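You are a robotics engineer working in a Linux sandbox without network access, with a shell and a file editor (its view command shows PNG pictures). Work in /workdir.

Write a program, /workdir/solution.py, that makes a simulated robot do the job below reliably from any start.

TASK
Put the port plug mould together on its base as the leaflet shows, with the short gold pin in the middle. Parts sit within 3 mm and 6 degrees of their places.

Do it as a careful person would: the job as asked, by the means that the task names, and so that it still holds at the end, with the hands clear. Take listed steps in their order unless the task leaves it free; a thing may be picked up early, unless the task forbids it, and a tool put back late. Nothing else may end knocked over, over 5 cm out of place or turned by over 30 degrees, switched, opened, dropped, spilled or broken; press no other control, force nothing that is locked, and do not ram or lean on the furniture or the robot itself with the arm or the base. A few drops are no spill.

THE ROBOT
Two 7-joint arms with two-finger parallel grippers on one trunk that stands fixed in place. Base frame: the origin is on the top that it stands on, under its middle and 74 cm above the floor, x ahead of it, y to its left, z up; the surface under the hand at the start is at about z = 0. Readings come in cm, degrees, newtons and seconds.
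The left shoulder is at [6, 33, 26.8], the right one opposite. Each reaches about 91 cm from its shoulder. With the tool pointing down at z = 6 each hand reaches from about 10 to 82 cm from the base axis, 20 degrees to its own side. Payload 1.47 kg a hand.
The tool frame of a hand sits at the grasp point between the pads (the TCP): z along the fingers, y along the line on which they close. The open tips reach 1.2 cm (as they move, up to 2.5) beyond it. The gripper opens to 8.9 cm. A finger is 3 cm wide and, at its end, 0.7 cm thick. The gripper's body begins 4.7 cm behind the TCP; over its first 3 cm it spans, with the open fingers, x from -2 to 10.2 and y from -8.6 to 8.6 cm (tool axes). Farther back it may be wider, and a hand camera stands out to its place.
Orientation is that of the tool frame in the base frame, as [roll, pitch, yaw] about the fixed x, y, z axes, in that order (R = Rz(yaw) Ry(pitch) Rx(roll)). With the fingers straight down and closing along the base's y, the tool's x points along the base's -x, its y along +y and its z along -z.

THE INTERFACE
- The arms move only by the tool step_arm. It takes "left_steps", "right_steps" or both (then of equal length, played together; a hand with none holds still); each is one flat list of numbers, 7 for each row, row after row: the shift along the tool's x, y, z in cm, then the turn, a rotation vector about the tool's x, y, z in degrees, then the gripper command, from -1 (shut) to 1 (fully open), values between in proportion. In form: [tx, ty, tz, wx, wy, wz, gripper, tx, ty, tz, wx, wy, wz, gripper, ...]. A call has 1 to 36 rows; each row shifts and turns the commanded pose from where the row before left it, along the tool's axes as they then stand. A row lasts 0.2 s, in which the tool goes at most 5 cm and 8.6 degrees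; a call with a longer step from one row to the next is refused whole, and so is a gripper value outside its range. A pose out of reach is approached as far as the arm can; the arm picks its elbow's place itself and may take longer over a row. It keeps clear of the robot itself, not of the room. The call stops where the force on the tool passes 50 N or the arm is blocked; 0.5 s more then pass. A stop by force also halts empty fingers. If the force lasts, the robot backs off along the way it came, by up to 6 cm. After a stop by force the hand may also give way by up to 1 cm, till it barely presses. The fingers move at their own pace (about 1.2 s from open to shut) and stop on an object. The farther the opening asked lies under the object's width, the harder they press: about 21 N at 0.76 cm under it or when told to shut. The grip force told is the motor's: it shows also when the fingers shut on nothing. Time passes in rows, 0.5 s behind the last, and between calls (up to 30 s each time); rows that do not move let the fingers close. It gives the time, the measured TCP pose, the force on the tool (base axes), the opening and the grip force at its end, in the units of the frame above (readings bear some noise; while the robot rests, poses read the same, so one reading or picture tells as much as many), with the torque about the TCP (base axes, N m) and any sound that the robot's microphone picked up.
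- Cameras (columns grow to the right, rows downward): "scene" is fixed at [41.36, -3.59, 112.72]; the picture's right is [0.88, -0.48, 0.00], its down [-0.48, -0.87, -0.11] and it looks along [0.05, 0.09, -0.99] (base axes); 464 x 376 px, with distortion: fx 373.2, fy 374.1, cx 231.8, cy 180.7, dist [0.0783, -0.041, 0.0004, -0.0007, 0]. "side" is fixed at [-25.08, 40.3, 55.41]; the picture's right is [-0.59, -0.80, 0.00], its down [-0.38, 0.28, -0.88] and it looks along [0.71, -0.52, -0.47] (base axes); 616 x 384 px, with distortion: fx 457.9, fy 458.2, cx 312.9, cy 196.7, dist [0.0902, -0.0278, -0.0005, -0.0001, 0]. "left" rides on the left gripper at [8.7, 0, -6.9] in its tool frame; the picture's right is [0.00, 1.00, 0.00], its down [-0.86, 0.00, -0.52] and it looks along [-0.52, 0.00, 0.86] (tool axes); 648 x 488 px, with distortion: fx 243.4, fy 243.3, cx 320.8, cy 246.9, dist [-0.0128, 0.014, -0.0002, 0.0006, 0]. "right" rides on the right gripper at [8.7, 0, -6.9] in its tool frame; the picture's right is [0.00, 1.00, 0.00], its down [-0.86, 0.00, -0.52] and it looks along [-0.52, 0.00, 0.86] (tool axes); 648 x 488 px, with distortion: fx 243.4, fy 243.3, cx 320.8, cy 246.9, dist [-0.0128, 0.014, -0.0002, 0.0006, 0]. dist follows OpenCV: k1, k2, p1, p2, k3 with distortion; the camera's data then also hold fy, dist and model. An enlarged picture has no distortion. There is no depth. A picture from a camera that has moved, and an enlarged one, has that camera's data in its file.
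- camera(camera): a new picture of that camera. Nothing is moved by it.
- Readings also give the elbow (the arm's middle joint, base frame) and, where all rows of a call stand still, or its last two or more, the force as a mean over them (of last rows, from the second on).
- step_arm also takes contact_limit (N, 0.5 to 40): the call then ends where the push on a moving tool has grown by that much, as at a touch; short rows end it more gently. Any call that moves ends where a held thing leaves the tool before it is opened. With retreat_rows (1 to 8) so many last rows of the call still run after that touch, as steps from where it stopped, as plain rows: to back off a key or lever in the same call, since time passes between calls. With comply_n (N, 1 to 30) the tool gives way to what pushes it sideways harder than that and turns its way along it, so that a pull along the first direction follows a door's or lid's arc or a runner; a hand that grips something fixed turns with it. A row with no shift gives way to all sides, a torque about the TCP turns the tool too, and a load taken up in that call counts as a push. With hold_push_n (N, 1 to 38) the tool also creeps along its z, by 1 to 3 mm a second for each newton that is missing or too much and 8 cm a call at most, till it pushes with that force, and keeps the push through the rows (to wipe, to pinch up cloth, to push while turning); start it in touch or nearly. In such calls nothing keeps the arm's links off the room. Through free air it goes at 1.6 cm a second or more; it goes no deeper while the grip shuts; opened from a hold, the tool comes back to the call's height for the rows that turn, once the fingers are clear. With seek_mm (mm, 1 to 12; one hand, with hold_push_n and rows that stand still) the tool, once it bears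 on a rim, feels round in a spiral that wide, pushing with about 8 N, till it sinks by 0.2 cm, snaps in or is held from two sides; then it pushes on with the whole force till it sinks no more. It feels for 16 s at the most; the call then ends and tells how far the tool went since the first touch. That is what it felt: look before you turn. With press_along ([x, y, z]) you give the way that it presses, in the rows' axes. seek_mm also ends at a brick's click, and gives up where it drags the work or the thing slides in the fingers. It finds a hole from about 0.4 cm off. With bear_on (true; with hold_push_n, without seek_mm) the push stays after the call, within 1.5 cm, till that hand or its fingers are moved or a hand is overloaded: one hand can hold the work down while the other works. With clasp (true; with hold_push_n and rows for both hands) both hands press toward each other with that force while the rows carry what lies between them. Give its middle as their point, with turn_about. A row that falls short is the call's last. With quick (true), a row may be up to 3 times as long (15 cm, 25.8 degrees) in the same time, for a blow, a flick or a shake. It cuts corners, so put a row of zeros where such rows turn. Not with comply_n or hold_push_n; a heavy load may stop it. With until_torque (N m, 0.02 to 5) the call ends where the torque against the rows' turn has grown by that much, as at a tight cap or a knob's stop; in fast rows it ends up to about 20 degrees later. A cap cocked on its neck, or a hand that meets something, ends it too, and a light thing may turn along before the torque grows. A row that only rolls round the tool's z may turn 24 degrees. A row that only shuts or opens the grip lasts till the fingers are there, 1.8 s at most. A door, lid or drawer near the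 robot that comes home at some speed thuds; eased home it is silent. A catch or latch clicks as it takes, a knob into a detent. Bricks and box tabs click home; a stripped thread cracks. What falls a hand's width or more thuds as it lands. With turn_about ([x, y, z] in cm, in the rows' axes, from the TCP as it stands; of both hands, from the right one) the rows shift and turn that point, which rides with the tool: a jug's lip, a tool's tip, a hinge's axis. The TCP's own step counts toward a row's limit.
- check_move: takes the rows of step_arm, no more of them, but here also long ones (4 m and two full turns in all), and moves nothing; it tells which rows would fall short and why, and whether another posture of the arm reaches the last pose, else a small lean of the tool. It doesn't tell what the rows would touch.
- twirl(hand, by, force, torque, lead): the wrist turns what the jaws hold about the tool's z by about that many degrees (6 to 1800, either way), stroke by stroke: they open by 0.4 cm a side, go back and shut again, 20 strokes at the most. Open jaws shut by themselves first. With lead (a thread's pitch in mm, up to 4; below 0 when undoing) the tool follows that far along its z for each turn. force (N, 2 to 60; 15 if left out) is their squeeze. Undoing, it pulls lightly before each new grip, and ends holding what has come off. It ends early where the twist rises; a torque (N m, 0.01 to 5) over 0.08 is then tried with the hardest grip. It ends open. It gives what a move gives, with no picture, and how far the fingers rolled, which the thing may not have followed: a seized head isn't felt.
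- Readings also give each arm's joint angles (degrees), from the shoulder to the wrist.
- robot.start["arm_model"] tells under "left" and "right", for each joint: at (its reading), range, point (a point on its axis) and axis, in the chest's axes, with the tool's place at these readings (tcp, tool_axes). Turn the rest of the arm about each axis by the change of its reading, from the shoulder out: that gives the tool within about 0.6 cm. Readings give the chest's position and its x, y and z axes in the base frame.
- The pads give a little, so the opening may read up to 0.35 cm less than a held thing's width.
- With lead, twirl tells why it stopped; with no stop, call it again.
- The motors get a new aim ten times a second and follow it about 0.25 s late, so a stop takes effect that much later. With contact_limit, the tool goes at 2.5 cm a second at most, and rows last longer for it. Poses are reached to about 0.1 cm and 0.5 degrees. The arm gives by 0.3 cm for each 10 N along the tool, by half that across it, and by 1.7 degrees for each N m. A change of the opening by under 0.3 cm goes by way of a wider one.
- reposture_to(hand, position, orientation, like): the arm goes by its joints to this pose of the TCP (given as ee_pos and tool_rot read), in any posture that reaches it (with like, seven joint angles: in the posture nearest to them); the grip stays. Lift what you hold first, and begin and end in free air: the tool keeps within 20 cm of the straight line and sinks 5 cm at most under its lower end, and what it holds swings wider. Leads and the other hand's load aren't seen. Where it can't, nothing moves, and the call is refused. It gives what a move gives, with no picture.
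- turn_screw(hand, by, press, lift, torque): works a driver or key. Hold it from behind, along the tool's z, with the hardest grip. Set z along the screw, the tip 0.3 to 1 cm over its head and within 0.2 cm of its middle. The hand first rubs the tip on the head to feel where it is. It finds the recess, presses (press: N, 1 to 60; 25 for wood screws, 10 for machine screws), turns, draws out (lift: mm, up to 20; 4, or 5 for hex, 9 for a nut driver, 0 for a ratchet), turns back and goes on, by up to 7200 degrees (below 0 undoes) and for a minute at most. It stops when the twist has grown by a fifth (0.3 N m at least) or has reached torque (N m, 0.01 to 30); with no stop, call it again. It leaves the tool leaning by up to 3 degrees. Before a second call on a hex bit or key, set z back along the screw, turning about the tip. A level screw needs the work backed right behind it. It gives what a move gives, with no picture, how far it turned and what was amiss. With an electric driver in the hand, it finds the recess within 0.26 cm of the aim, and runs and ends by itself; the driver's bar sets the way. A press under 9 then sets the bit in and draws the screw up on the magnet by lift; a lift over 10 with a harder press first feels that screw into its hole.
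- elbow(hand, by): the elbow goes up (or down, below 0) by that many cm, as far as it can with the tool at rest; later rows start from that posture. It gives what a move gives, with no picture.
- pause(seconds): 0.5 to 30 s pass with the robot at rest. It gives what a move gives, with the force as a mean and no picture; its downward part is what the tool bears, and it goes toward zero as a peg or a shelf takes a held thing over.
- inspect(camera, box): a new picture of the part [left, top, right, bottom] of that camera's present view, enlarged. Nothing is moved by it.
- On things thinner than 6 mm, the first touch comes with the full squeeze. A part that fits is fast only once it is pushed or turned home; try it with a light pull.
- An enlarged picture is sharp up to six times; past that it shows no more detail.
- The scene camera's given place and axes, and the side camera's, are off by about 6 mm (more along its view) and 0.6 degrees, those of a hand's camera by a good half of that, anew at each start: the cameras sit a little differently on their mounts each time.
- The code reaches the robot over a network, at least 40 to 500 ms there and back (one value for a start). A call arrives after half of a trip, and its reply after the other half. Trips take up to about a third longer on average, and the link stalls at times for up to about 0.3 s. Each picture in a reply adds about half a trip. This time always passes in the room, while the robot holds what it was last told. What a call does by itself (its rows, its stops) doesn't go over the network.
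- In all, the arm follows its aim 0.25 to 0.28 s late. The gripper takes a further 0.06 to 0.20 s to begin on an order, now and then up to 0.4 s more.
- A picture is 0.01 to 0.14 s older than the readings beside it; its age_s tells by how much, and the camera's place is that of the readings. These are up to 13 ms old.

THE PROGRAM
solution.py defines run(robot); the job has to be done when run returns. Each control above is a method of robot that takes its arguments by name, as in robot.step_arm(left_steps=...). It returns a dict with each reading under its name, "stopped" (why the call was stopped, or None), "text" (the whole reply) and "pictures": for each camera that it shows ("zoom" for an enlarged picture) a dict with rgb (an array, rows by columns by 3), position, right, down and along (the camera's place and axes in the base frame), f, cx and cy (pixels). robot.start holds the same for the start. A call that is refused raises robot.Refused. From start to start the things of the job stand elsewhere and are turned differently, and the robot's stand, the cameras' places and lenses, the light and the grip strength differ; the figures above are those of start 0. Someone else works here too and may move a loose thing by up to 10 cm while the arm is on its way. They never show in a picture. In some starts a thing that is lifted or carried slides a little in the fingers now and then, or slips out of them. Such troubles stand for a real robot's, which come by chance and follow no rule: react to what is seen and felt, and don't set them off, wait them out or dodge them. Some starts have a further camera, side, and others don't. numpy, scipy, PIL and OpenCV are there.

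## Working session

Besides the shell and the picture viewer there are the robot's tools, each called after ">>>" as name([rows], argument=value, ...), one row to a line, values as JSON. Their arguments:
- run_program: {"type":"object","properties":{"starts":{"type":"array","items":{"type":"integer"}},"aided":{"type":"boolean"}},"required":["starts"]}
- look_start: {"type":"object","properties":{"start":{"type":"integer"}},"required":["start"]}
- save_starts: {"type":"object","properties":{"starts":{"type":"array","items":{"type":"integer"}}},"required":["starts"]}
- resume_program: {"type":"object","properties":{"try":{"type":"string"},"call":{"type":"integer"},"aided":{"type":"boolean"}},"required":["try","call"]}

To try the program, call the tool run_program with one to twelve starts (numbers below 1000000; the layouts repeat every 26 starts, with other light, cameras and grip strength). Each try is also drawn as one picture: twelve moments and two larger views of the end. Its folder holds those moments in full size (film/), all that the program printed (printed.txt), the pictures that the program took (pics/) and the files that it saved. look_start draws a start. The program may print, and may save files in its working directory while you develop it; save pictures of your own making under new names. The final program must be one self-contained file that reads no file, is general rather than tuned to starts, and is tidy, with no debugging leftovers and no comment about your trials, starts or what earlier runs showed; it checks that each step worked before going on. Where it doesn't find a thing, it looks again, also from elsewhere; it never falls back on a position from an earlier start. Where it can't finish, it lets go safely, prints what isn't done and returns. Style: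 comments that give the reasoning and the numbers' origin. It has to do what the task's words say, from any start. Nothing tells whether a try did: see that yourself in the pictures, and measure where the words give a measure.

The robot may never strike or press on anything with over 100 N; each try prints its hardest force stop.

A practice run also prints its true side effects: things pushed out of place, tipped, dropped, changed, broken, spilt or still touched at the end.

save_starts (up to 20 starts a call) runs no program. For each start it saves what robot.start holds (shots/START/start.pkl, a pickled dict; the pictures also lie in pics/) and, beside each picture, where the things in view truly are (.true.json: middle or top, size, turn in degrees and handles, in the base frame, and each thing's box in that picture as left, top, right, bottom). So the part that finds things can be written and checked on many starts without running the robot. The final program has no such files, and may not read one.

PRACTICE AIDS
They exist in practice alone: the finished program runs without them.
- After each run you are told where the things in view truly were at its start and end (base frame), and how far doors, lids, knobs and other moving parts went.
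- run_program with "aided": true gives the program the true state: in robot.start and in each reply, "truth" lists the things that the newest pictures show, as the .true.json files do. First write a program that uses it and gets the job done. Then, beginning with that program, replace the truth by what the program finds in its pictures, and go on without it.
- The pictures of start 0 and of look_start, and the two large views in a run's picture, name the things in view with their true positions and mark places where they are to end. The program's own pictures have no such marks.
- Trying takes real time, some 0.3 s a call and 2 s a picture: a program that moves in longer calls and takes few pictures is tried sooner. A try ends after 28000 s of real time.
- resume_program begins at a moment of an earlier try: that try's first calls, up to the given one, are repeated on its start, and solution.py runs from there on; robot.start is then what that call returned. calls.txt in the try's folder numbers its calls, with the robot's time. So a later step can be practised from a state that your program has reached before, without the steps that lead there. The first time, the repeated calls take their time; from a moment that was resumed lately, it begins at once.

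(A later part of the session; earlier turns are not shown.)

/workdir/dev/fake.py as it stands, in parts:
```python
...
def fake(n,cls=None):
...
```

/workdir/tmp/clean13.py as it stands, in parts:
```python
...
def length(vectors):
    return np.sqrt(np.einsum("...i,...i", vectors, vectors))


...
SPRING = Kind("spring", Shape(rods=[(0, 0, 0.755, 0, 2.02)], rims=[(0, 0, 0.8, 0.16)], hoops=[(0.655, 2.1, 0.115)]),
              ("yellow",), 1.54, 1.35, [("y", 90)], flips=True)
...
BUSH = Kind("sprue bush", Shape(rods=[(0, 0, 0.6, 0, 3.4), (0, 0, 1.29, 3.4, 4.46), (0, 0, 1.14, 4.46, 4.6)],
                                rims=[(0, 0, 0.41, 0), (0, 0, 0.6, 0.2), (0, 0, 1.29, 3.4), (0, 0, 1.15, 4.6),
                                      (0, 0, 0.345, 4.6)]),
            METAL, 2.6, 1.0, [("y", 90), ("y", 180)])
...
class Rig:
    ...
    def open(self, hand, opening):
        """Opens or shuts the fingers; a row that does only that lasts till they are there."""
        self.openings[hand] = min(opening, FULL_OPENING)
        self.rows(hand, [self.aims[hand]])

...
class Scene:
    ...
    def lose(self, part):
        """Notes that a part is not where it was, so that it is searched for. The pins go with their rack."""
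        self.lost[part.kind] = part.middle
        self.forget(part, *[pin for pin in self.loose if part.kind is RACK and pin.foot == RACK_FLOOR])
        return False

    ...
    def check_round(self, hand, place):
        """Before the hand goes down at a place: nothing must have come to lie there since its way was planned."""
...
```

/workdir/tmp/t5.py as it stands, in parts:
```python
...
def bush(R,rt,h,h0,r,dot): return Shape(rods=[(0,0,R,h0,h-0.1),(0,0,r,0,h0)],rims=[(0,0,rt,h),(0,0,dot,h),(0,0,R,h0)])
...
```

>>> run_program(starts=[2088,2107,2109,2110,2112,2116,2118,2120,2122,2123,2128,2131])

```text
start 2088: the program ran to its end; ended at 897 s after 740 calls; force stops 0; side effects: none; picture: runs/036_start2088/film.png
truly, at the start (base frame, cm): ejector plate middle [18.7, -15.3, 0.6], turned -119.0 degrees; retainer plate middle [4.5, 18.5, 0.5], turned -114.0 degrees; core plate middle [27.1, 13.1, 0.9], turned -27.0 degrees; cavity plate middle [30.4, -23.9, 1.1], turned 105.0 degrees; cover plate middle [20.9, 0.9, 0.6], turned 1.0 degrees; sprue puller middle [63.2, -0.9, 5.4], turned 33.0 degrees; spacer block middle [77.8, -13.4, 2.3], turned -146.0 degrees; ejector pin middle [59.4, -3.4, 6.0], turned 33.0 degrees; return spring middle [82.2, 7.0, 1.2], turned -177.0 degrees; core insert middle [40.1, 9.5, 1.0], turned 2.0 degrees; spacer block middle [47.0, -13.5, 2.3], turned -85.0 degrees; ejector pin middle [66.9, 1.5, 6.0], turned 33.0 degrees; return spring middle [57.3, 15.6, 1.2], turned 26.0 degrees; core insert middle [56.9, -18.4, 1.0], turned -67.0 degrees; sprue bush middle [61.4, 10.9, 2.3], turned 152.0 degrees; locating ring middle [83.4, 13.1, 0.6], turned 97.0 degrees
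truly, at the end (base frame, cm): ejector plate middle [40.5, -0.5, 2.2], turned 0.0 degrees; retainer plate middle [40.5, -0.5, 3.3], turned -180.0 degrees; core plate middle [40.4, -0.5, 7.1], turned 0.0 degrees; cavity plate middle [40.4, -0.5, 9.1], turned -180.0 degrees; cover plate middle [40.4, -0.5, 10.8], turned 0.0 degrees; sprue puller middle [40.5, -0.5, 5.2], turned 15.0 degrees; spacer block middle [46.6, -0.5, 3.9], turned -180.0 degrees; ejector pin middle [38.5, -0.5, 5.8], turned 16.0 degrees; return spring middle [44.2, -0.5, 5.0], turned -133.0 degrees; core insert middle [38.5, -0.4, 8.2], turned -43.0 degrees; spacer block middle [34.4, -0.6, 3.9], turned 0.0 degrees; ejector pin middle [42.5, -0.5, 5.8], turned 15.0 degrees; return spring middle [36.9, -0.5, 5.0], turned 40.0 degrees; core insert middle [42.4, -0.4, 8.2], turned -38.0 degrees; sprue bush middle [40.4, -0.5, 10.3], turned 137.0 degrees; locating ring middle [40.4, -0.5, 12.0], turned 98.0 degrees
The mould is put together.

start 2107: the program ran to its end; ended at 946 s after 771 calls; force stops 0; side effects: none; picture: runs/036_start2107/film.png
truly, at the start (base frame, cm): ejector plate middle [3.1, -15.6, 0.6], turned -77.0 degrees; retainer plate middle [4.0, 13.5, 0.5], turned -16.0 degrees; core plate middle [25.0, 16.1, 0.9], turned 2.0 degrees; cavity plate middle [17.8, -12.1, 1.1], turned 132.0 degrees; cover plate middle [16.9, 3.3, 0.6], turned -11.0 degrees; sprue puller middle [66.8, 13.0, 5.4], turned -3.0 degrees; spacer block middle [64.3, 27.8, 2.3], turned -154.0 degrees; ejector pin middle [62.3, 13.2, 6.0], turned -3.0 degrees; return spring middle [71.8, -0.5, 1.2], turned 176.0 degrees; core insert middle [40.1, 10.3, 1.0], turned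 38.0 degrees; spacer block middle [74.2, -12.6, 2.3], turned -179.0 degrees; ejector pin middle [71.3, 12.8, 6.0], turned -3.0 degrees; return spring middle [52.7, -6.1, 1.2], turned -15.0 degrees; core insert middle [39.3, -14.9, 1.0], turned 143.0 degrees; sprue bush middle [47.0, 16.5, 2.3], turned -84.0 degrees; locating ring middle [58.8, -12.7, 0.6], turned -28.0 degrees
truly, at the end (base frame, cm): ejector plate middle [40.5, -0.5, 2.2], turned -179.0 degrees; retainer plate middle [40.5, -0.5, 3.3], turned 0.0 degrees; core plate middle [40.5, -0.5, 7.1], turned 0.0 degrees; cavity plate middle [40.5, -0.5, 9.1], turned -180.0 degrees; cover plate middle [40.5, -0.6, 10.8], turned 0.0 degrees; sprue puller middle [40.5, -0.5, 5.2], turned 16.0 degrees; spacer block middle [46.7, -0.6, 3.9], turned -180.0 degrees; ejector pin middle [38.5, -0.5, 5.8], turned -30.0 degrees; return spring middle [44.2, -0.5, 5.0], turned 146.0 degrees; core insert middle [42.5, -0.5, 8.2], turned 39.0 degrees; spacer block middle [34.4, -0.4, 3.9], turned 180.0 degrees; ejector pin middle [42.6, -0.5, 5.8], turned -30.0 degrees; return spring middle [36.9, -0.5, 5.0], turned 1.0 degrees; core insert middle [38.5, -0.5, 8.2], turned 160.0 degrees; sprue bush middle [40.6, -0.6, 10.3], turned -99.0 degrees; locating ring middle [40.6, -0.6, 12.0], turned -28.0 degrees
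The mould is put together.

start 2109: the program ran to its end; ended at 981 s after 754 calls; force stops 0; side effects: none; picture: runs/036_start2109/film.png
truly, at the start (base frame, cm): ejector plate middle [62.8, 15.2, 0.6], turned 21.0 degrees; retainer plate middle [63.5, -15.7, 0.5], turned -169.0 degrees; core plate middle [81.6, -17.2, 0.9], turned 175.0 degrees; cavity plate middle [88.8, 11.1, 1.1], turned 64.0 degrees; cover plate middle [70.8, 4.2, 0.6], turned 172.0 degrees; sprue puller middle [25.0, -14.8, 5.4], turned -167.0 degrees; spacer block middle [41.1, -13.2, 2.3], turned -111.0 degrees; ejector pin middle [29.4, -13.8, 6.0], turned -167.0 degrees; return spring middle [35.9, 1.1, 1.2], turned -103.0 degrees; core insert middle [38.3, 10.7, 1.0], turned 64.0 degrees; spacer block middle [20.4, 3.9, 2.3], turned 105.0 degrees; ejector pin middle [20.6, -15.8, 6.0], turned -167.0 degrees; return spring middle [4.0, 9.9, 1.2], turned -143.0 degrees; core insert middle [54.0, 12.2, 1.0], turned -64.0 degrees; sprue bush middle [38.8, -7.5, 2.3], turned -14.0 degrees; locating ring middle [16.1, -7.1, 0.6], turned 0.0 degrees
truly, at the end (base frame, cm): ejector plate middle [49.5, 0.5, 2.2], turned 0.0 degrees; retainer plate middle [49.5, 0.6, 3.3], turned -180.0 degrees; core plate middle [49.6, 0.5, 7.1], turned -180.0 degrees; cavity plate middle [49.5, 0.5, 9.1], turned 180.0 degrees; cover plate middle [49.5, 0.5, 10.8], turned -180.0 degrees; sprue puller middle [49.6, 0.5, 5.2], turned -135.0 degrees; spacer block middle [55.8, 0.6, 3.9], turned -180.0 degrees; ejector pin middle [51.6, 0.5, 5.8], turned -134.0 degrees; return spring middle [53.3, 0.6, 5.0], turned -134.0 degrees; core insert middle [51.6, 0.6, 8.2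], turned 64.0 degrees; spacer block middle [43.3, 0.6, 3.9], turned 0.0 degrees; ejector pin middle [47.5, 0.5, 5.8], turned -135.0 degrees; return spring middle [45.8, 0.6, 5.0], turned 143.0 degrees; core insert middle [47.6, 0.6, 8.2], turned -65.0 degrees; sprue bush middle [49.4, 0.4, 10.3], turned 1.0 degrees; locating ring middle [49.4, 0.4, 12.0], turned 45.0 degrees
At the cavity plate, looking again: the cavity plate has turned up in a new place
The mould is put together.

start 2110: the program ran to its end; ended at 1283 s after 1058 calls; force stops 0; side effects: none; picture: runs/036_start2110/film.png
truly, at the start (base frame, cm): ejector plate middle [0.1, 21.0, 0.6], turned -84.0 degrees; retainer plate middle [10.4, 13.4, 0.5], turned -82.0 degrees; core plate middle [24.4, 11.1, 0.9], turned -172.0 degrees; cavity plate middle [4.9, -16.0, 1.1], turned -72.0 degrees; cover plate middle [16.7, 0.1, 0.6], turned -173.0 degrees; sprue puller middle [56.3, 13.7, 5.4], turned -19.0 degrees; spacer block middle [35.6, -13.8, 2.3], turned 151.0 degrees; ejector pin middle [52.0, 15.2, 6.0], turned -19.0 degrees; return spring middle [48.1, -12.0, 1.2], turned -129.0 degrees; core insert middle [42.7, -15.3, 1.0], turned 88.0 degrees; spacer block middle [74.2, 26.5, 2.3], turned 161.0 degrees; ejector pin middle [60.5, 12.3, 6.0], turned -19.0 degrees; return spring middle [75.9, -4.9, 1.2], turned -155.0 degrees; core insert middle [60.2, -21.1, 1.0], turned -106.0 degrees; sprue bush middle [48.1, -19.8, 2.3], turned 149.0 degrees; locating ring middle [86.5, 9.6, 0.6], turned 137.0 degrees
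truly, at the end (base frame, cm): ejector plate middle [40.5, -0.5, 2.2], turned 0.0 degrees; retainer plate middle [40.5, -0.5, 3.3], turned 180.0 degrees; core plate middle [40.5, -0.4, 7.1], turned 0.0 degrees; cavity plate middle [40.4, -0.4, 9.1], turned 0.0 degrees; cover plate middle [40.4, -0.5, 10.8], turned -180.0 degrees; sprue puller middle [40.6, -0.5, 5.2], turned -45.0 degrees; spacer block middle [34.3, -0.5, 3.9], turned -180.0 degrees; ejector pin middle [38.5, -0.5, 5.8], turned -45.0 degrees; return spring middle [36.8, -0.5, 5.0], turned -113.0 degrees; core insert middle [42.5, -0.4, 8.2], turned 103.0 degrees; spacer block middle [46.7, -0.5, 3.9], turned 0.0 degrees; ejector pin middle [42.5, -0.5, 5.8], turned -45.0 degrees; return spring middle [44.3, -0.5, 5.0], turned -170.0 degrees; core insert middle [38.5, -0.4, 8.2], turned -91.0 degrees; sprue bush middle [40.4, -0.5, 10.3], turned 149.0 degrees; locating ring middle [40.4, -0.5, 12.0], turned 76.0 degrees
At the spacer block, looking again: stopped (left hand): the held thing left the tool; the commanded pose is now the measured one
At the core plate, looking again: stopped in row 8 (right hand): the held thing left the tool; the commanded pose is now the measured one
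At the core plate, looking again: stopped in row 8 (right hand): the held thing left the tool; the commanded pose is now the measured one
The mould is put together.

start 2112: the program ran to its end; ended at 1172 s after 844 calls; force stops 0; side effects: none; picture: runs/036_start2112/film.png
truly, at the start (base frame, cm): ejector plate middle [87.1, 6.4, 0.6], turned -142.0 degrees; retainer plate middle [85.5, -17.8, 0.5], turned 113.0 degrees; core plate middle [72.7, -0.3, 0.9], turned 119.0 degrees; cavity plate middle [53.8, -12.9, 1.1], turned 92.0 degrees; cover plate middle [51.4, 16.3, 0.6], turned -125.0 degrees; sprue puller middle [30.0, -1.8, 5.4], turned 161.0 degrees; spacer block middle [34.4, -13.9, 2.3], turned 77.0 degrees; ejector pin middle [34.3, -3.3, 6.0], turned 161.0 degrees; return spring middle [40.2, -11.7, 1.2], turned 83.0 degrees; core insert middle [9.3, -12.4, 1.0], turned -67.0 degrees; spacer block middle [12.5, 14.1, 2.3], turned 131.0 degrees; ejector pin middle [25.8, -0.3, 6.0], turned 161.0 degrees; return spring middle [15.9, 1.2, 1.2], turned -104.0 degrees; core insert middle [46.0, -7.4, 1.0], turned -67.0 degrees; sprue bush middle [14.2, -25.6, 2.3], turned 160.0 degrees; locating ring middle [34.0, 11.2, 0.6], turned 32.0 degrees
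truly, at the end (base frame, cm): ejector plate middle [49.5, 0.6, 2.2], turned 0.0 degrees; retainer plate middle [49.5, 0.6, 3.3], turned 180.0 degrees; core plate middle [49.5, 0.6, 7.1], turned -180.0 degrees; cavity plate middle [49.5, 0.5, 9.1], turned -180.0 degrees; cover plate middle [49.6, 0.5, 10.8], turned -180.0 degrees; sprue puller middle [49.6, 0.6, 5.2], turned 150.0 degrees; spacer block middle [55.7, 0.5, 3.9], turned 0.0 degrees; ejector pin middle [51.5, 0.6, 5.8], turned 150.0 degrees; return spring middle [53.2, 0.6, 5.0], turned 69.0 degrees; core insert middle [47.5, 0.5, 8.2], turned -22.0 degrees; spacer block middle [43.4, 0.5, 3.9], turned 0.0 degrees; ejector pin middle [47.6, 0.6, 5.8], turned 135.0 degrees; return spring middle [45.9, 0.5, 5.0], turned -88.0 degrees; core insert middle [51.5, 0.5, 8.2], turned 38.0 degrees; sprue bush middle [49.5, 0.5, 10.3], turned 145.0 degrees; locating ring middle [49.6, 0.5, 12.0], turned 17.0 degrees
At the cover plate, looking again: the cover plate is not where it was
The mould is put together.

start 2116: the program ran to its end; ended at 920 s after 693 calls; force stops 0; side effects: none; picture: runs/036_start2116/film.png
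truly, at the start (base frame, cm): ejector plate middle [78.1, -22.3, 0.6], turned -49.0 degrees; retainer plate middle [81.9, 7.0, 0.5], turned 159.0 degrees; core plate middle [51.4, -9.5, 0.9], turned 11.0 degrees; cavity plate middle [76.3, 17.1, 1.1], turned 170.0 degrees; cover plate middle [71.1, -0.5, 0.6], turned -96.0 degrees; sprue puller middle [27.5, -11.5, 5.4], turned 180.0 degrees; spacer block middle [55.7, 21.4, 2.3], turned -150.0 degrees; ejector pin middle [32.0, -11.5, 6.0], turned 180.0 degrees; return spring middle [52.1, 13.5, 1.2], turned -48.0 degrees; core insert middle [19.2, 9.8, 1.0], turned -38.0 degrees; spacer block middle [22.0, -1.1, 2.3], turned -135.0 degrees; ejector pin middle [23.0, -11.5, 6.0], turned 180.0 degrees; return spring middle [23.6, 7.8, 1.2], turned 12.0 degrees; core insert middle [36.0, 5.1, 1.0], turned 9.0 degrees; sprue bush middle [31.2, 14.9, 2.3], turned -167.0 degrees; locating ring middle [38.8, -13.8, 0.6], turned -67.0 degrees
truly, at the end (base frame, cm): ejector plate middle [49.5, 0.5, 2.2], turned -180.0 degrees; retainer plate middle [49.5, 0.5, 3.3], turned -180.0 degrees; core plate middle [49.4, 0.5, 7.1], turned 0.0 degrees; cavity plate middle [49.5, 0.5, 9.1], turned -180.0 degrees; cover plate middle [49.5, 0.5, 10.8], turned -180.0 degrees; sprue puller middle [49.5, 0.5, 5.2], turned -105.0 degrees; spacer block middle [43.3, 0.6, 3.9], turned -180.0 degrees; ejector pin middle [51.5, 0.5, 5.8], turned -150.0 degrees; return spring middle [53.2, 0.4, 5.0], turned -64.0 degrees; core insert middle [47.5, 0.5, 8.2], turned -112.0 degrees; spacer block middle [55.8, 0.6, 3.9], turned -180.0 degrees; ejector pin middle [47.5, 0.5, 5.8], turned -150.0 degrees; return spring middle [45.8,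 0.4, 5.0], turned -108.0 degrees; core insert middle [51.5, 0.5, 8.2], turned 10.0 degrees; sprue bush middle [49.5, 0.5, 10.3], turned 163.0 degrees; locating ring middle [49.5, 0.5, 12.0], turned -51.0 degrees
The mould is put together.

start 2118: the program ran to its end; ended at 1147 s after 947 calls; force stops 0; side effects: none; picture: runs/036_start2118/film.png
truly, at the start (base frame, cm): ejector plate middle [79.8, 24.4, 0.6], turned 47.0 degrees; retainer plate middle [88.0, -20.2, 0.5], turned -46.0 degrees; core plate middle [64.1, -15.6, 0.9], turned 169.0 degrees; cavity plate middle [56.5, 20.0, 1.1], turned -19.0 degrees; cover plate middle [71.3, 2.3, 0.6], turned -89.0 degrees; sprue puller middle [27.3, -8.6, 5.4], turned 172.0 degrees; spacer block middle [29.2, 13.1, 2.3], turned -111.0 degrees; ejector pin middle [31.8, -9.2, 6.0], turned 172.0 degrees; return spring middle [32.7, -34.0, 1.2], turned -149.0 degrees; core insert middle [29.1, 1.6, 1.0], turned 26.0 degrees; spacer block middle [4.9, 13.1, 2.3], turned 155.0 degrees; ejector pin middle [22.8, -8.0, 6.0], turned 172.0 degrees; return spring middle [22.9, 1.7, 1.2], turned -74.0 degrees; core insert middle [42.7, -17.3, 1.0], turned -28.0 degrees; sprue bush middle [27.9, -18.4, 2.3], turned -55.0 degrees; locating ring middle [50.4, -14.9, 0.6], turned -29.0 degrees
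truly, at the end (base frame, cm): ejector plate middle [49.5, 0.5, 2.2], turned -180.0 degrees; retainer plate middle [49.5, 0.5, 3.3], turned 0.0 degrees; core plate middle [49.5, 0.6, 7.1], turned -180.0 degrees; cavity plate middle [49.5, 0.5, 9.1], turned 0.0 degrees; cover plate middle [49.6, 0.6, 10.8], turned 180.0 degrees; sprue puller middle [49.5, 0.5, 5.2], turned -150.0 degrees; spacer block middle [43.4, 0.5, 3.9], turned -180.0 degrees; ejector pin middle [51.5, 0.5, 5.8], turned -167.0 degrees; return spring middle [45.9, 0.5, 5.0], turned 31.0 degrees; core insert middle [51.5, 0.6, 8.2], turned 12.0 degrees; spacer block middle [55.8, 0.6, 3.9], turned 0.0 degrees; ejector pin middle [47.5, 0.5, 5.8], turned 30.0 degrees; return spring middle [53.2, 0.6, 5.0], turned -108.0 degrees; core insert middle [47.5, 0.6, 8.2], turned -103.0 degrees; sprue bush middle [49.6, 0.5, 10.3], turned -27.0 degrees; locating ring middle [49.6, 0.5, 12.0], turned -29.0 degrees
At the spacer block, looking again: stopped (right hand): the held thing left the tool; the commanded pose is now the measured one
The mould is put together.

start 2120: the program ran to its end; ended at 847 s after 728 calls; force stops 0; side effects: none; picture: runs/036_start2120/film.png
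truly, at the start (base frame, cm): ejector plate middle [5.4, -12.6, 0.6], turned 1.0 degrees; retainer plate middle [22.0, 14.6, 0.5], turned 68.0 degrees; core plate middle [10.9, 12.4, 0.9], turned -84.0 degrees; cavity plate middle [21.9, -20.4, 1.1], turned 118.0 degrees; cover plate middle [47.5, -16.5, 0.6], turned -8.0 degrees; sprue puller middle [62.3, 14.0, 5.4], turned 13.0 degrees; spacer block middle [80.0, -9.6, 2.3], turned -149.0 degrees; ejector pin middle [57.9, 12.9, 6.0], turned 13.0 degrees; return spring middle [59.4, -8.8, 1.2], turned 1.0 degrees; core insert middle [54.0, -3.8, 1.0], turned 95.0 degrees; spacer block middle [40.4, 13.4, 2.3], turned -69.0 degrees; ejector pin middle [66.7, 15.0, 6.0], turned 13.0 degrees; return spring middle [66.2, 1.4, 1.2], turned 106.0 degrees; core insert middle [33.0, 8.9, 1.0], turned -166.0 degrees; sprue bush middle [65.2, -8.8, 2.3], turned 24.0 degrees; locating ring middle [82.5, 7.1, 0.6], turned 64.0 degrees
truly, at the end (base frame, cm): ejector plate middle [40.5, -0.5, 2.2], turned 0.0 degrees; retainer plate middle [40.5, -0.5, 3.3], turned 0.0 degrees; core plate middle [40.5, -0.5, 7.1], turned -180.0 degrees; cavity plate middle [40.6, -0.5, 9.1], turned 180.0 degrees; cover plate middle [40.6, -0.5, 10.8], turned 0.0 degrees; sprue puller middle [40.6, -0.5, 5.2], turned -15.0 degrees; spacer block middle [46.7, -0.5, 3.9], turned 180.0 degrees; ejector pin middle [38.5, -0.5, 5.8], turned -16.0 degrees; return spring middle [36.9, -0.4, 5.0], turned 16.0 degrees; core insert middle [42.5, -0.4, 8.2], turned 109.0 degrees; spacer block middle [34.4, -0.5, 3.9], turned -180.0 degrees; ejector pin middle [42.6, -0.5, 5.8], turned -15.0 degrees; return spring middle [44.1, -0.5, 5.0],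 turned 120.0 degrees; core insert middle [38.5, -0.4, 8.2], turned 149.0 degrees; sprue bush middle [40.6, -0.6, 10.3], turned 39.0 degrees; locating ring middle [40.6, -0.6, 12.0], turned 76.0 degrees
The mould is put together.

start 2122: the program ran to its end; ended at 930 s after 714 calls; force stops 0; side effects: none; picture: runs/036_start2122/film.png
truly, at the start (base frame, cm): ejector plate middle [71.0, 25.7, 0.6], turned -61.0 degrees; retainer plate middle [61.3, 49.0, 0.5], turned 82.0 degrees; core plate middle [54.7, 15.8, 0.9], turned -127.0 degrees; cavity plate middle [46.6, 37.3, 1.1], turned 159.0 degrees; cover plate middle [33.3, 28.5, 0.6], turned -162.0 degrees; sprue puller middle [31.1, -0.5, 5.4], turned -150.0 degrees; spacer block middle [8.1, -21.9, 2.3], turned -170.0 degrees; ejector pin middle [35.0, 1.7, 6.0], turned -150.0 degrees; return spring middle [28.4, -15.2, 1.2], turned 122.0 degrees; core insert middle [25.1, 5.3, 1.0], turned -116.0 degrees; spacer block middle [-6.3, -9.4, 2.3], turned -112.0 degrees; ejector pin middle [27.2, -2.8, 6.0], turned -150.0 degrees; return spring middle [21.6, 8.7, 1.2], turned 144.0 degrees; core insert middle [16.2, 5.1, 1.0], turned -158.0 degrees; sprue bush middle [43.4, 6.9, 2.3], turned 82.0 degrees; locating ring middle [20.4, -13.4, 0.6], turned 64.0 degrees
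truly, at the end (base frame, cm): ejector plate middle [34.6, 14.1, 2.2], turned -135.0 degrees; retainer plate middle [34.7, 14.1, 3.3], turned 45.0 degrees; core plate middle [34.6, 14.2, 7.1], turned -135.0 degrees; cavity plate middle [34.7, 14.1, 9.1], turned -135.0 degrees; cover plate middle [34.7, 14.2, 10.8], turned -135.0 degrees; sprue puller middle [34.6, 14.1, 5.2], turned -135.0 degrees; spacer block middle [39.1, 18.5, 3.9], turned -135.0 degrees; ejector pin middle [36.0, 15.5, 5.8], turned 30.0 degrees; return spring middle [37.3, 16.8, 5.0], turned 152.0 degrees; spacer block middle [30.3, 9.8, 3.9], turned 45.0 degrees; ejector pin middle [33.2, 12.7, 5.8], turned 60.0 degrees; sprue bush middle [34.7, 14.1, 10.3], turned 97.0 degrees; locating ring middle [34.8, 14.2, 12.0], turned 93.0 degrees
The mould is put together.

start 2123: the program ran to its end; ended at 1339 s after 1066 calls; force stops 0; side effects: none; picture: runs/036_start2123/film.png
truly, at the start (base frame, cm): ejector plate middle [83.2, 8.5, 0.6], turned 100.0 degrees; retainer plate middle [69.8, 4.1, 0.5], turned 160.0 degrees; core plate middle [70.7, -24.5, 0.9], turned 109.0 degrees; cavity plate middle [48.5, 13.0, 1.1], turned 178.0 degrees; cover plate middle [53.5, 27.3, 0.6], turned 73.0 degrees; sprue puller middle [17.5, -11.5, 5.4], turned 180.0 degrees; spacer block middle [16.0, 18.6, 2.3], turned 59.0 degrees; ejector pin middle [22.0, -11.5, 6.0], turned 180.0 degrees; return spring middle [-5.1, -17.8, 1.2], turned -147.0 degrees; core insert middle [39.8, -9.2, 1.0], turned 10.0 degrees; spacer block middle [23.0, 9.4, 2.3], turned 3.0 degrees; ejector pin middle [13.0, -11.5, 6.0], turned 180.0 degrees; return spring middle [32.0, 9.4,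 1.2], turned 113.0 degrees; core insert middle [17.4, -18.4, 1.0], turned 65.0 degrees; sprue bush middle [31.0, -11.4, 2.3], turned -17.0 degrees; locating ring middle [14.0, -4.3, 0.6], turned 162.0 degrees
truly, at the end (base frame, cm): ejector plate middle [39.5, 0.5, 2.2], turned 0.0 degrees; retainer plate middle [39.5, 0.5, 3.3], turned -180.0 degrees; core plate middle [39.5, 0.5, 7.1], turned -180.0 degrees; cavity plate middle [39.5, 0.5, 9.1], turned -180.0 degrees; cover plate middle [39.6, 0.4, 10.8], turned 0.0 degrees; sprue puller middle [39.5, 0.5, 5.2], turned -150.0 degrees; spacer block middle [33.4, 0.6, 3.9], turned 0.0 degrees; ejector pin middle [41.5, 0.4, 5.8], turned -150.0 degrees; return spring middle [35.9, 0.5, 5.0], turned 168.0 degrees; core insert middle [41.5, 0.5, 8.2], turned 54.0 degrees; spacer block middle [45.7, 0.4, 3.9], turned 0.0 degrees; ejector pin middle [37.5, 0.4, 5.8], turned -135.0 degrees; return spring middle [43.3, 0.6, 5.0], turned 144.0 degrees; core insert middle [37.5, 0.4, 8.2], turned 109.0 degrees; sprue bush middle [39.6, 0.5, 10.3], turned -2.0 degrees; locating ring middle [39.6, 0.4, 12.0], turned -167.0 degrees
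At the ejector plate, looking again: stopped (left hand): the held thing left the tool; the commanded pose is now the measured one
At the ejector plate, looking again: stopped in row 7 (left hand): the held thing left the tool; the commanded pose is now the measured one
At the spacer block, looking again: stopped in row 5 (right hand): the held thing left the tool; the commanded pose is now the measured one
At the spacer block, looking again: the spacer block is not where it was
The mould is put together.

start 2128: the program ran to its end; ended at 1006 s after 806 calls; force stops 0; side effects: none; picture: runs/036_start2128/film.png
truly, at the start (base frame, cm): ejector plate middle [80.0, 20.9, 0.6], turned -40.0 degrees; retainer plate middle [86.6, -4.2, 0.5], turned 144.0 degrees; core plate middle [69.3, -10.3, 0.9], turned 28.0 degrees; cavity plate middle [64.0, 22.8, 1.1], turned -119.0 degrees; cover plate middle [42.7, 13.7, 0.6], turned 162.0 degrees; sprue puller middle [28.7, -10.4, 5.4], turned -175.0 degrees; spacer block middle [32.8, -19.3, 2.3], turned -177.0 degrees; ejector pin middle [33.2, -10.0, 6.0], turned -175.0 degrees; return spring middle [22.3, -2.8, 1.2], turned -124.0 degrees; core insert middle [55.3, -9.1, 1.0], turned 114.0 degrees; spacer block middle [31.1, -1.1, 2.3], turned -118.0 degrees; ejector pin middle [24.3, -10.9, 6.0], turned -175.0 degrees; return spring middle [17.7, -16.7, 1.2], turned -77.0 degrees; core insert middle [53.1, -20.0, 1.0], turned 7.0 degrees; sprue bush middle [36.1, 5.5, 2.3], turned 161.0 degrees; locating ring middle [17.2, 6.4, 0.6], turned 6.0 degrees
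truly, at the end (base frame, cm): ejector plate middle [49.5, 0.5, 2.2], turned -180.0 degrees; retainer plate middle [49.5, 0.5, 3.3], turned -180.0 degrees; core plate middle [49.6, 0.5, 7.1], turned 0.0 degrees; cavity plate middle [49.5, 0.6, 9.1], turned 180.0 degrees; cover plate middle [49.5, 0.4, 10.8], turned 180.0 degrees; sprue puller middle [49.5, 0.5, 5.2], turned -150.0 degrees; spacer block middle [43.3, 0.5, 3.9], turned 180.0 degrees; ejector pin middle [51.5, 0.5, 5.8], turned -150.0 degrees; return spring middle [53.2, 0.5, 5.0], turned -95.0 degrees; core insert middle [51.6, 0.5, 8.2], turned 160.0 degrees; spacer block middle [55.8, 0.5, 3.9], turned 0.0 degrees; ejector pin middle [47.6, 0.5, 5.8], turned -150.0 degrees; core insert middle [47.6, 0.6, 8.2], turned -53.0 degrees; sprue bush middle [49.5, 0.5, 10.3], turned 162.0 degrees; locating ring middle [49.5, 0.4, 12.0], turned -39.0 degrees
The mould is put together.

start 2131: the program ran to its end; ended at 1139 s after 793 calls; force stops 0; side effects: none; picture: runs/036_start2131/film.png
truly, at the start (base frame, cm): ejector plate middle [80.1, 6.2, 0.6], turned 5.0 degrees; retainer plate middle [84.6, -19.0, 0.5], turned 133.0 degrees; core plate middle [68.5, -12.5, 0.9], turned 150.0 degrees; cavity plate middle [75.8, 21.2, 1.1], turned -108.0 degrees; cover plate middle [46.1, -14.8, 0.6], turned -153.0 degrees; sprue puller middle [29.3, -3.6, 5.4], turned 149.0 degrees; spacer block middle [48.6, 14.4, 2.3], turned 26.0 degrees; ejector pin middle [33.2, -5.9, 6.0], turned 149.0 degrees; return spring middle [19.4, 11.8, 1.2], turned -30.0 degrees; core insert middle [65.8, 1.3, 1.0], turned 76.0 degrees; spacer block middle [10.9, -7.0, 2.3], turned -71.0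 degrees; ejector pin middle [25.5, -1.3, 6.0], turned 149.0 degrees; return spring middle [21.5, 17.7, 1.2], turned 92.0 degrees; core insert middle [51.4, 7.8, 1.0], turned -102.0 degrees; sprue bush middle [22.7, -15.0, 2.3], turned -171.0 degrees; locating ring middle [31.7, 18.1, 0.6], turned 99.0 degrees
truly, at the end (base frame, cm): ejector plate middle [49.5, 0.6, 2.2], turned 0.0 degrees; retainer plate middle [49.5, 0.5, 3.3], turned -180.0 degrees; core plate middle [49.5, 0.5, 7.1], turned -180.0 degrees; cavity plate middle [49.4, 0.5, 9.1], turned -180.0 degrees; cover plate middle [49.5, 0.5, 10.8], turned -180.0 degrees; sprue puller middle [49.5, 0.5, 5.2], turned 165.0 degrees; spacer block middle [55.8, 0.5, 3.9], turned 0.0 degrees; ejector pin middle [51.5, 0.5, 5.8], turned 165.0 degrees; return spring middle [45.9, 0.5, 5.0], turned -74.0 degrees; core insert middle [51.5, 0.5, 8.2], turned 91.0 degrees; spacer block middle [43.4, 0.5, 3.9], turned 0.0 degrees; ejector pin middle [47.5, 0.5, 5.8], turned -180.0 degrees; return spring middle [53.2, 0.5, 5.0], turned 69.0 degrees; core insert middle [47.6, 0.5, 8.2], turned 168.0 degrees; sprue bush middle [49.5, 0.5, 10.3], turned -142.0 degrees; locating ring middle [49.5, 0.6, 12.0], turned 69.0 degrees
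The mould is put together.
```

```bash
cd /workdir && export OMP_NUM_THREADS=1 && sed -i "s/^T=\[.*/T=[('036_start2122',(34.7,14.1)),('036_start2128',(49.5,.5))]/" tmp/t81.py && python3 tmp/t81.py && cat > tmp/t85.py <<'EOF'
exec(open('/workdir/dev/fake.py').read())
s=fake(8); bush=next(p for p in s.loose if p.kind is BUSH)
spring=min((p for p in s.loose if p.kind is SPRING),key=lambda p:length(p.middle-bush.middle))
s.rig.look=lambda *a:None; s.spot_parts=lambda *a:None
s.confirm_round=lambda *a: bush in s.loose and s.lose(bush)
for label in ('bush gone, not yet sought','after a search'):
    try: s.check_round('right',spring.middle); print(label,'-> goes down')
    except Setback as e: print(label,'-> Setback:',e)
    s.sought.add(BUSH)
EOF
python3 tmp/t85.py; cmp solution.py tmp/clean13.py && cmp solution.py runs/036_start2131/solution.py && echo "final file = the one just run"; grep -n -i -E "open\(|pickle|truth|debug|TODO|trial|start [0-9]" solution.py | grep -v -E "rig\.open|def open"
```

```text
bush gone, not yet sought -> Setback: the sprue bush is not where it was
after a search -> goes down
final file = the one just run
1091:    # Then each of the best is bettered by trial, in ever smaller steps, while the poorer ones drop out.
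```

View /workdir/tmp/a.png

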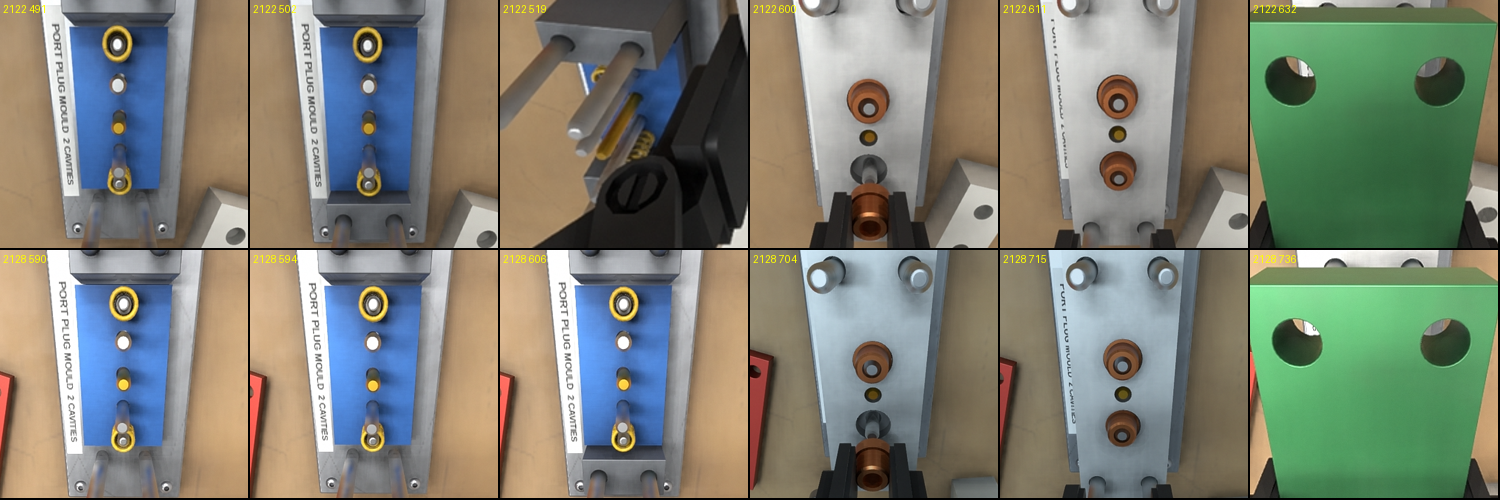

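View /workdir/runs/036_start2122/film.png

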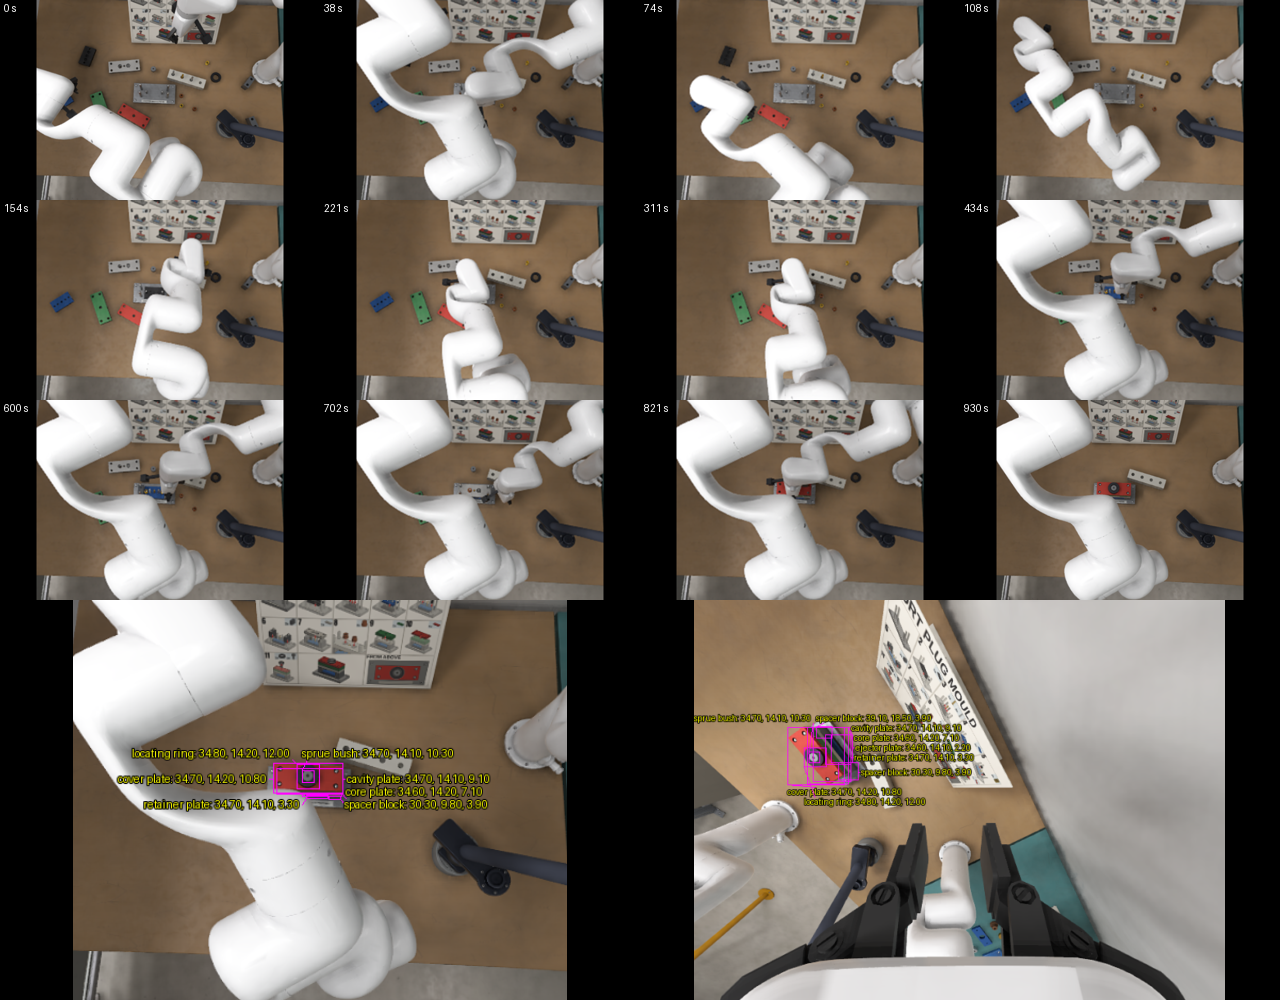

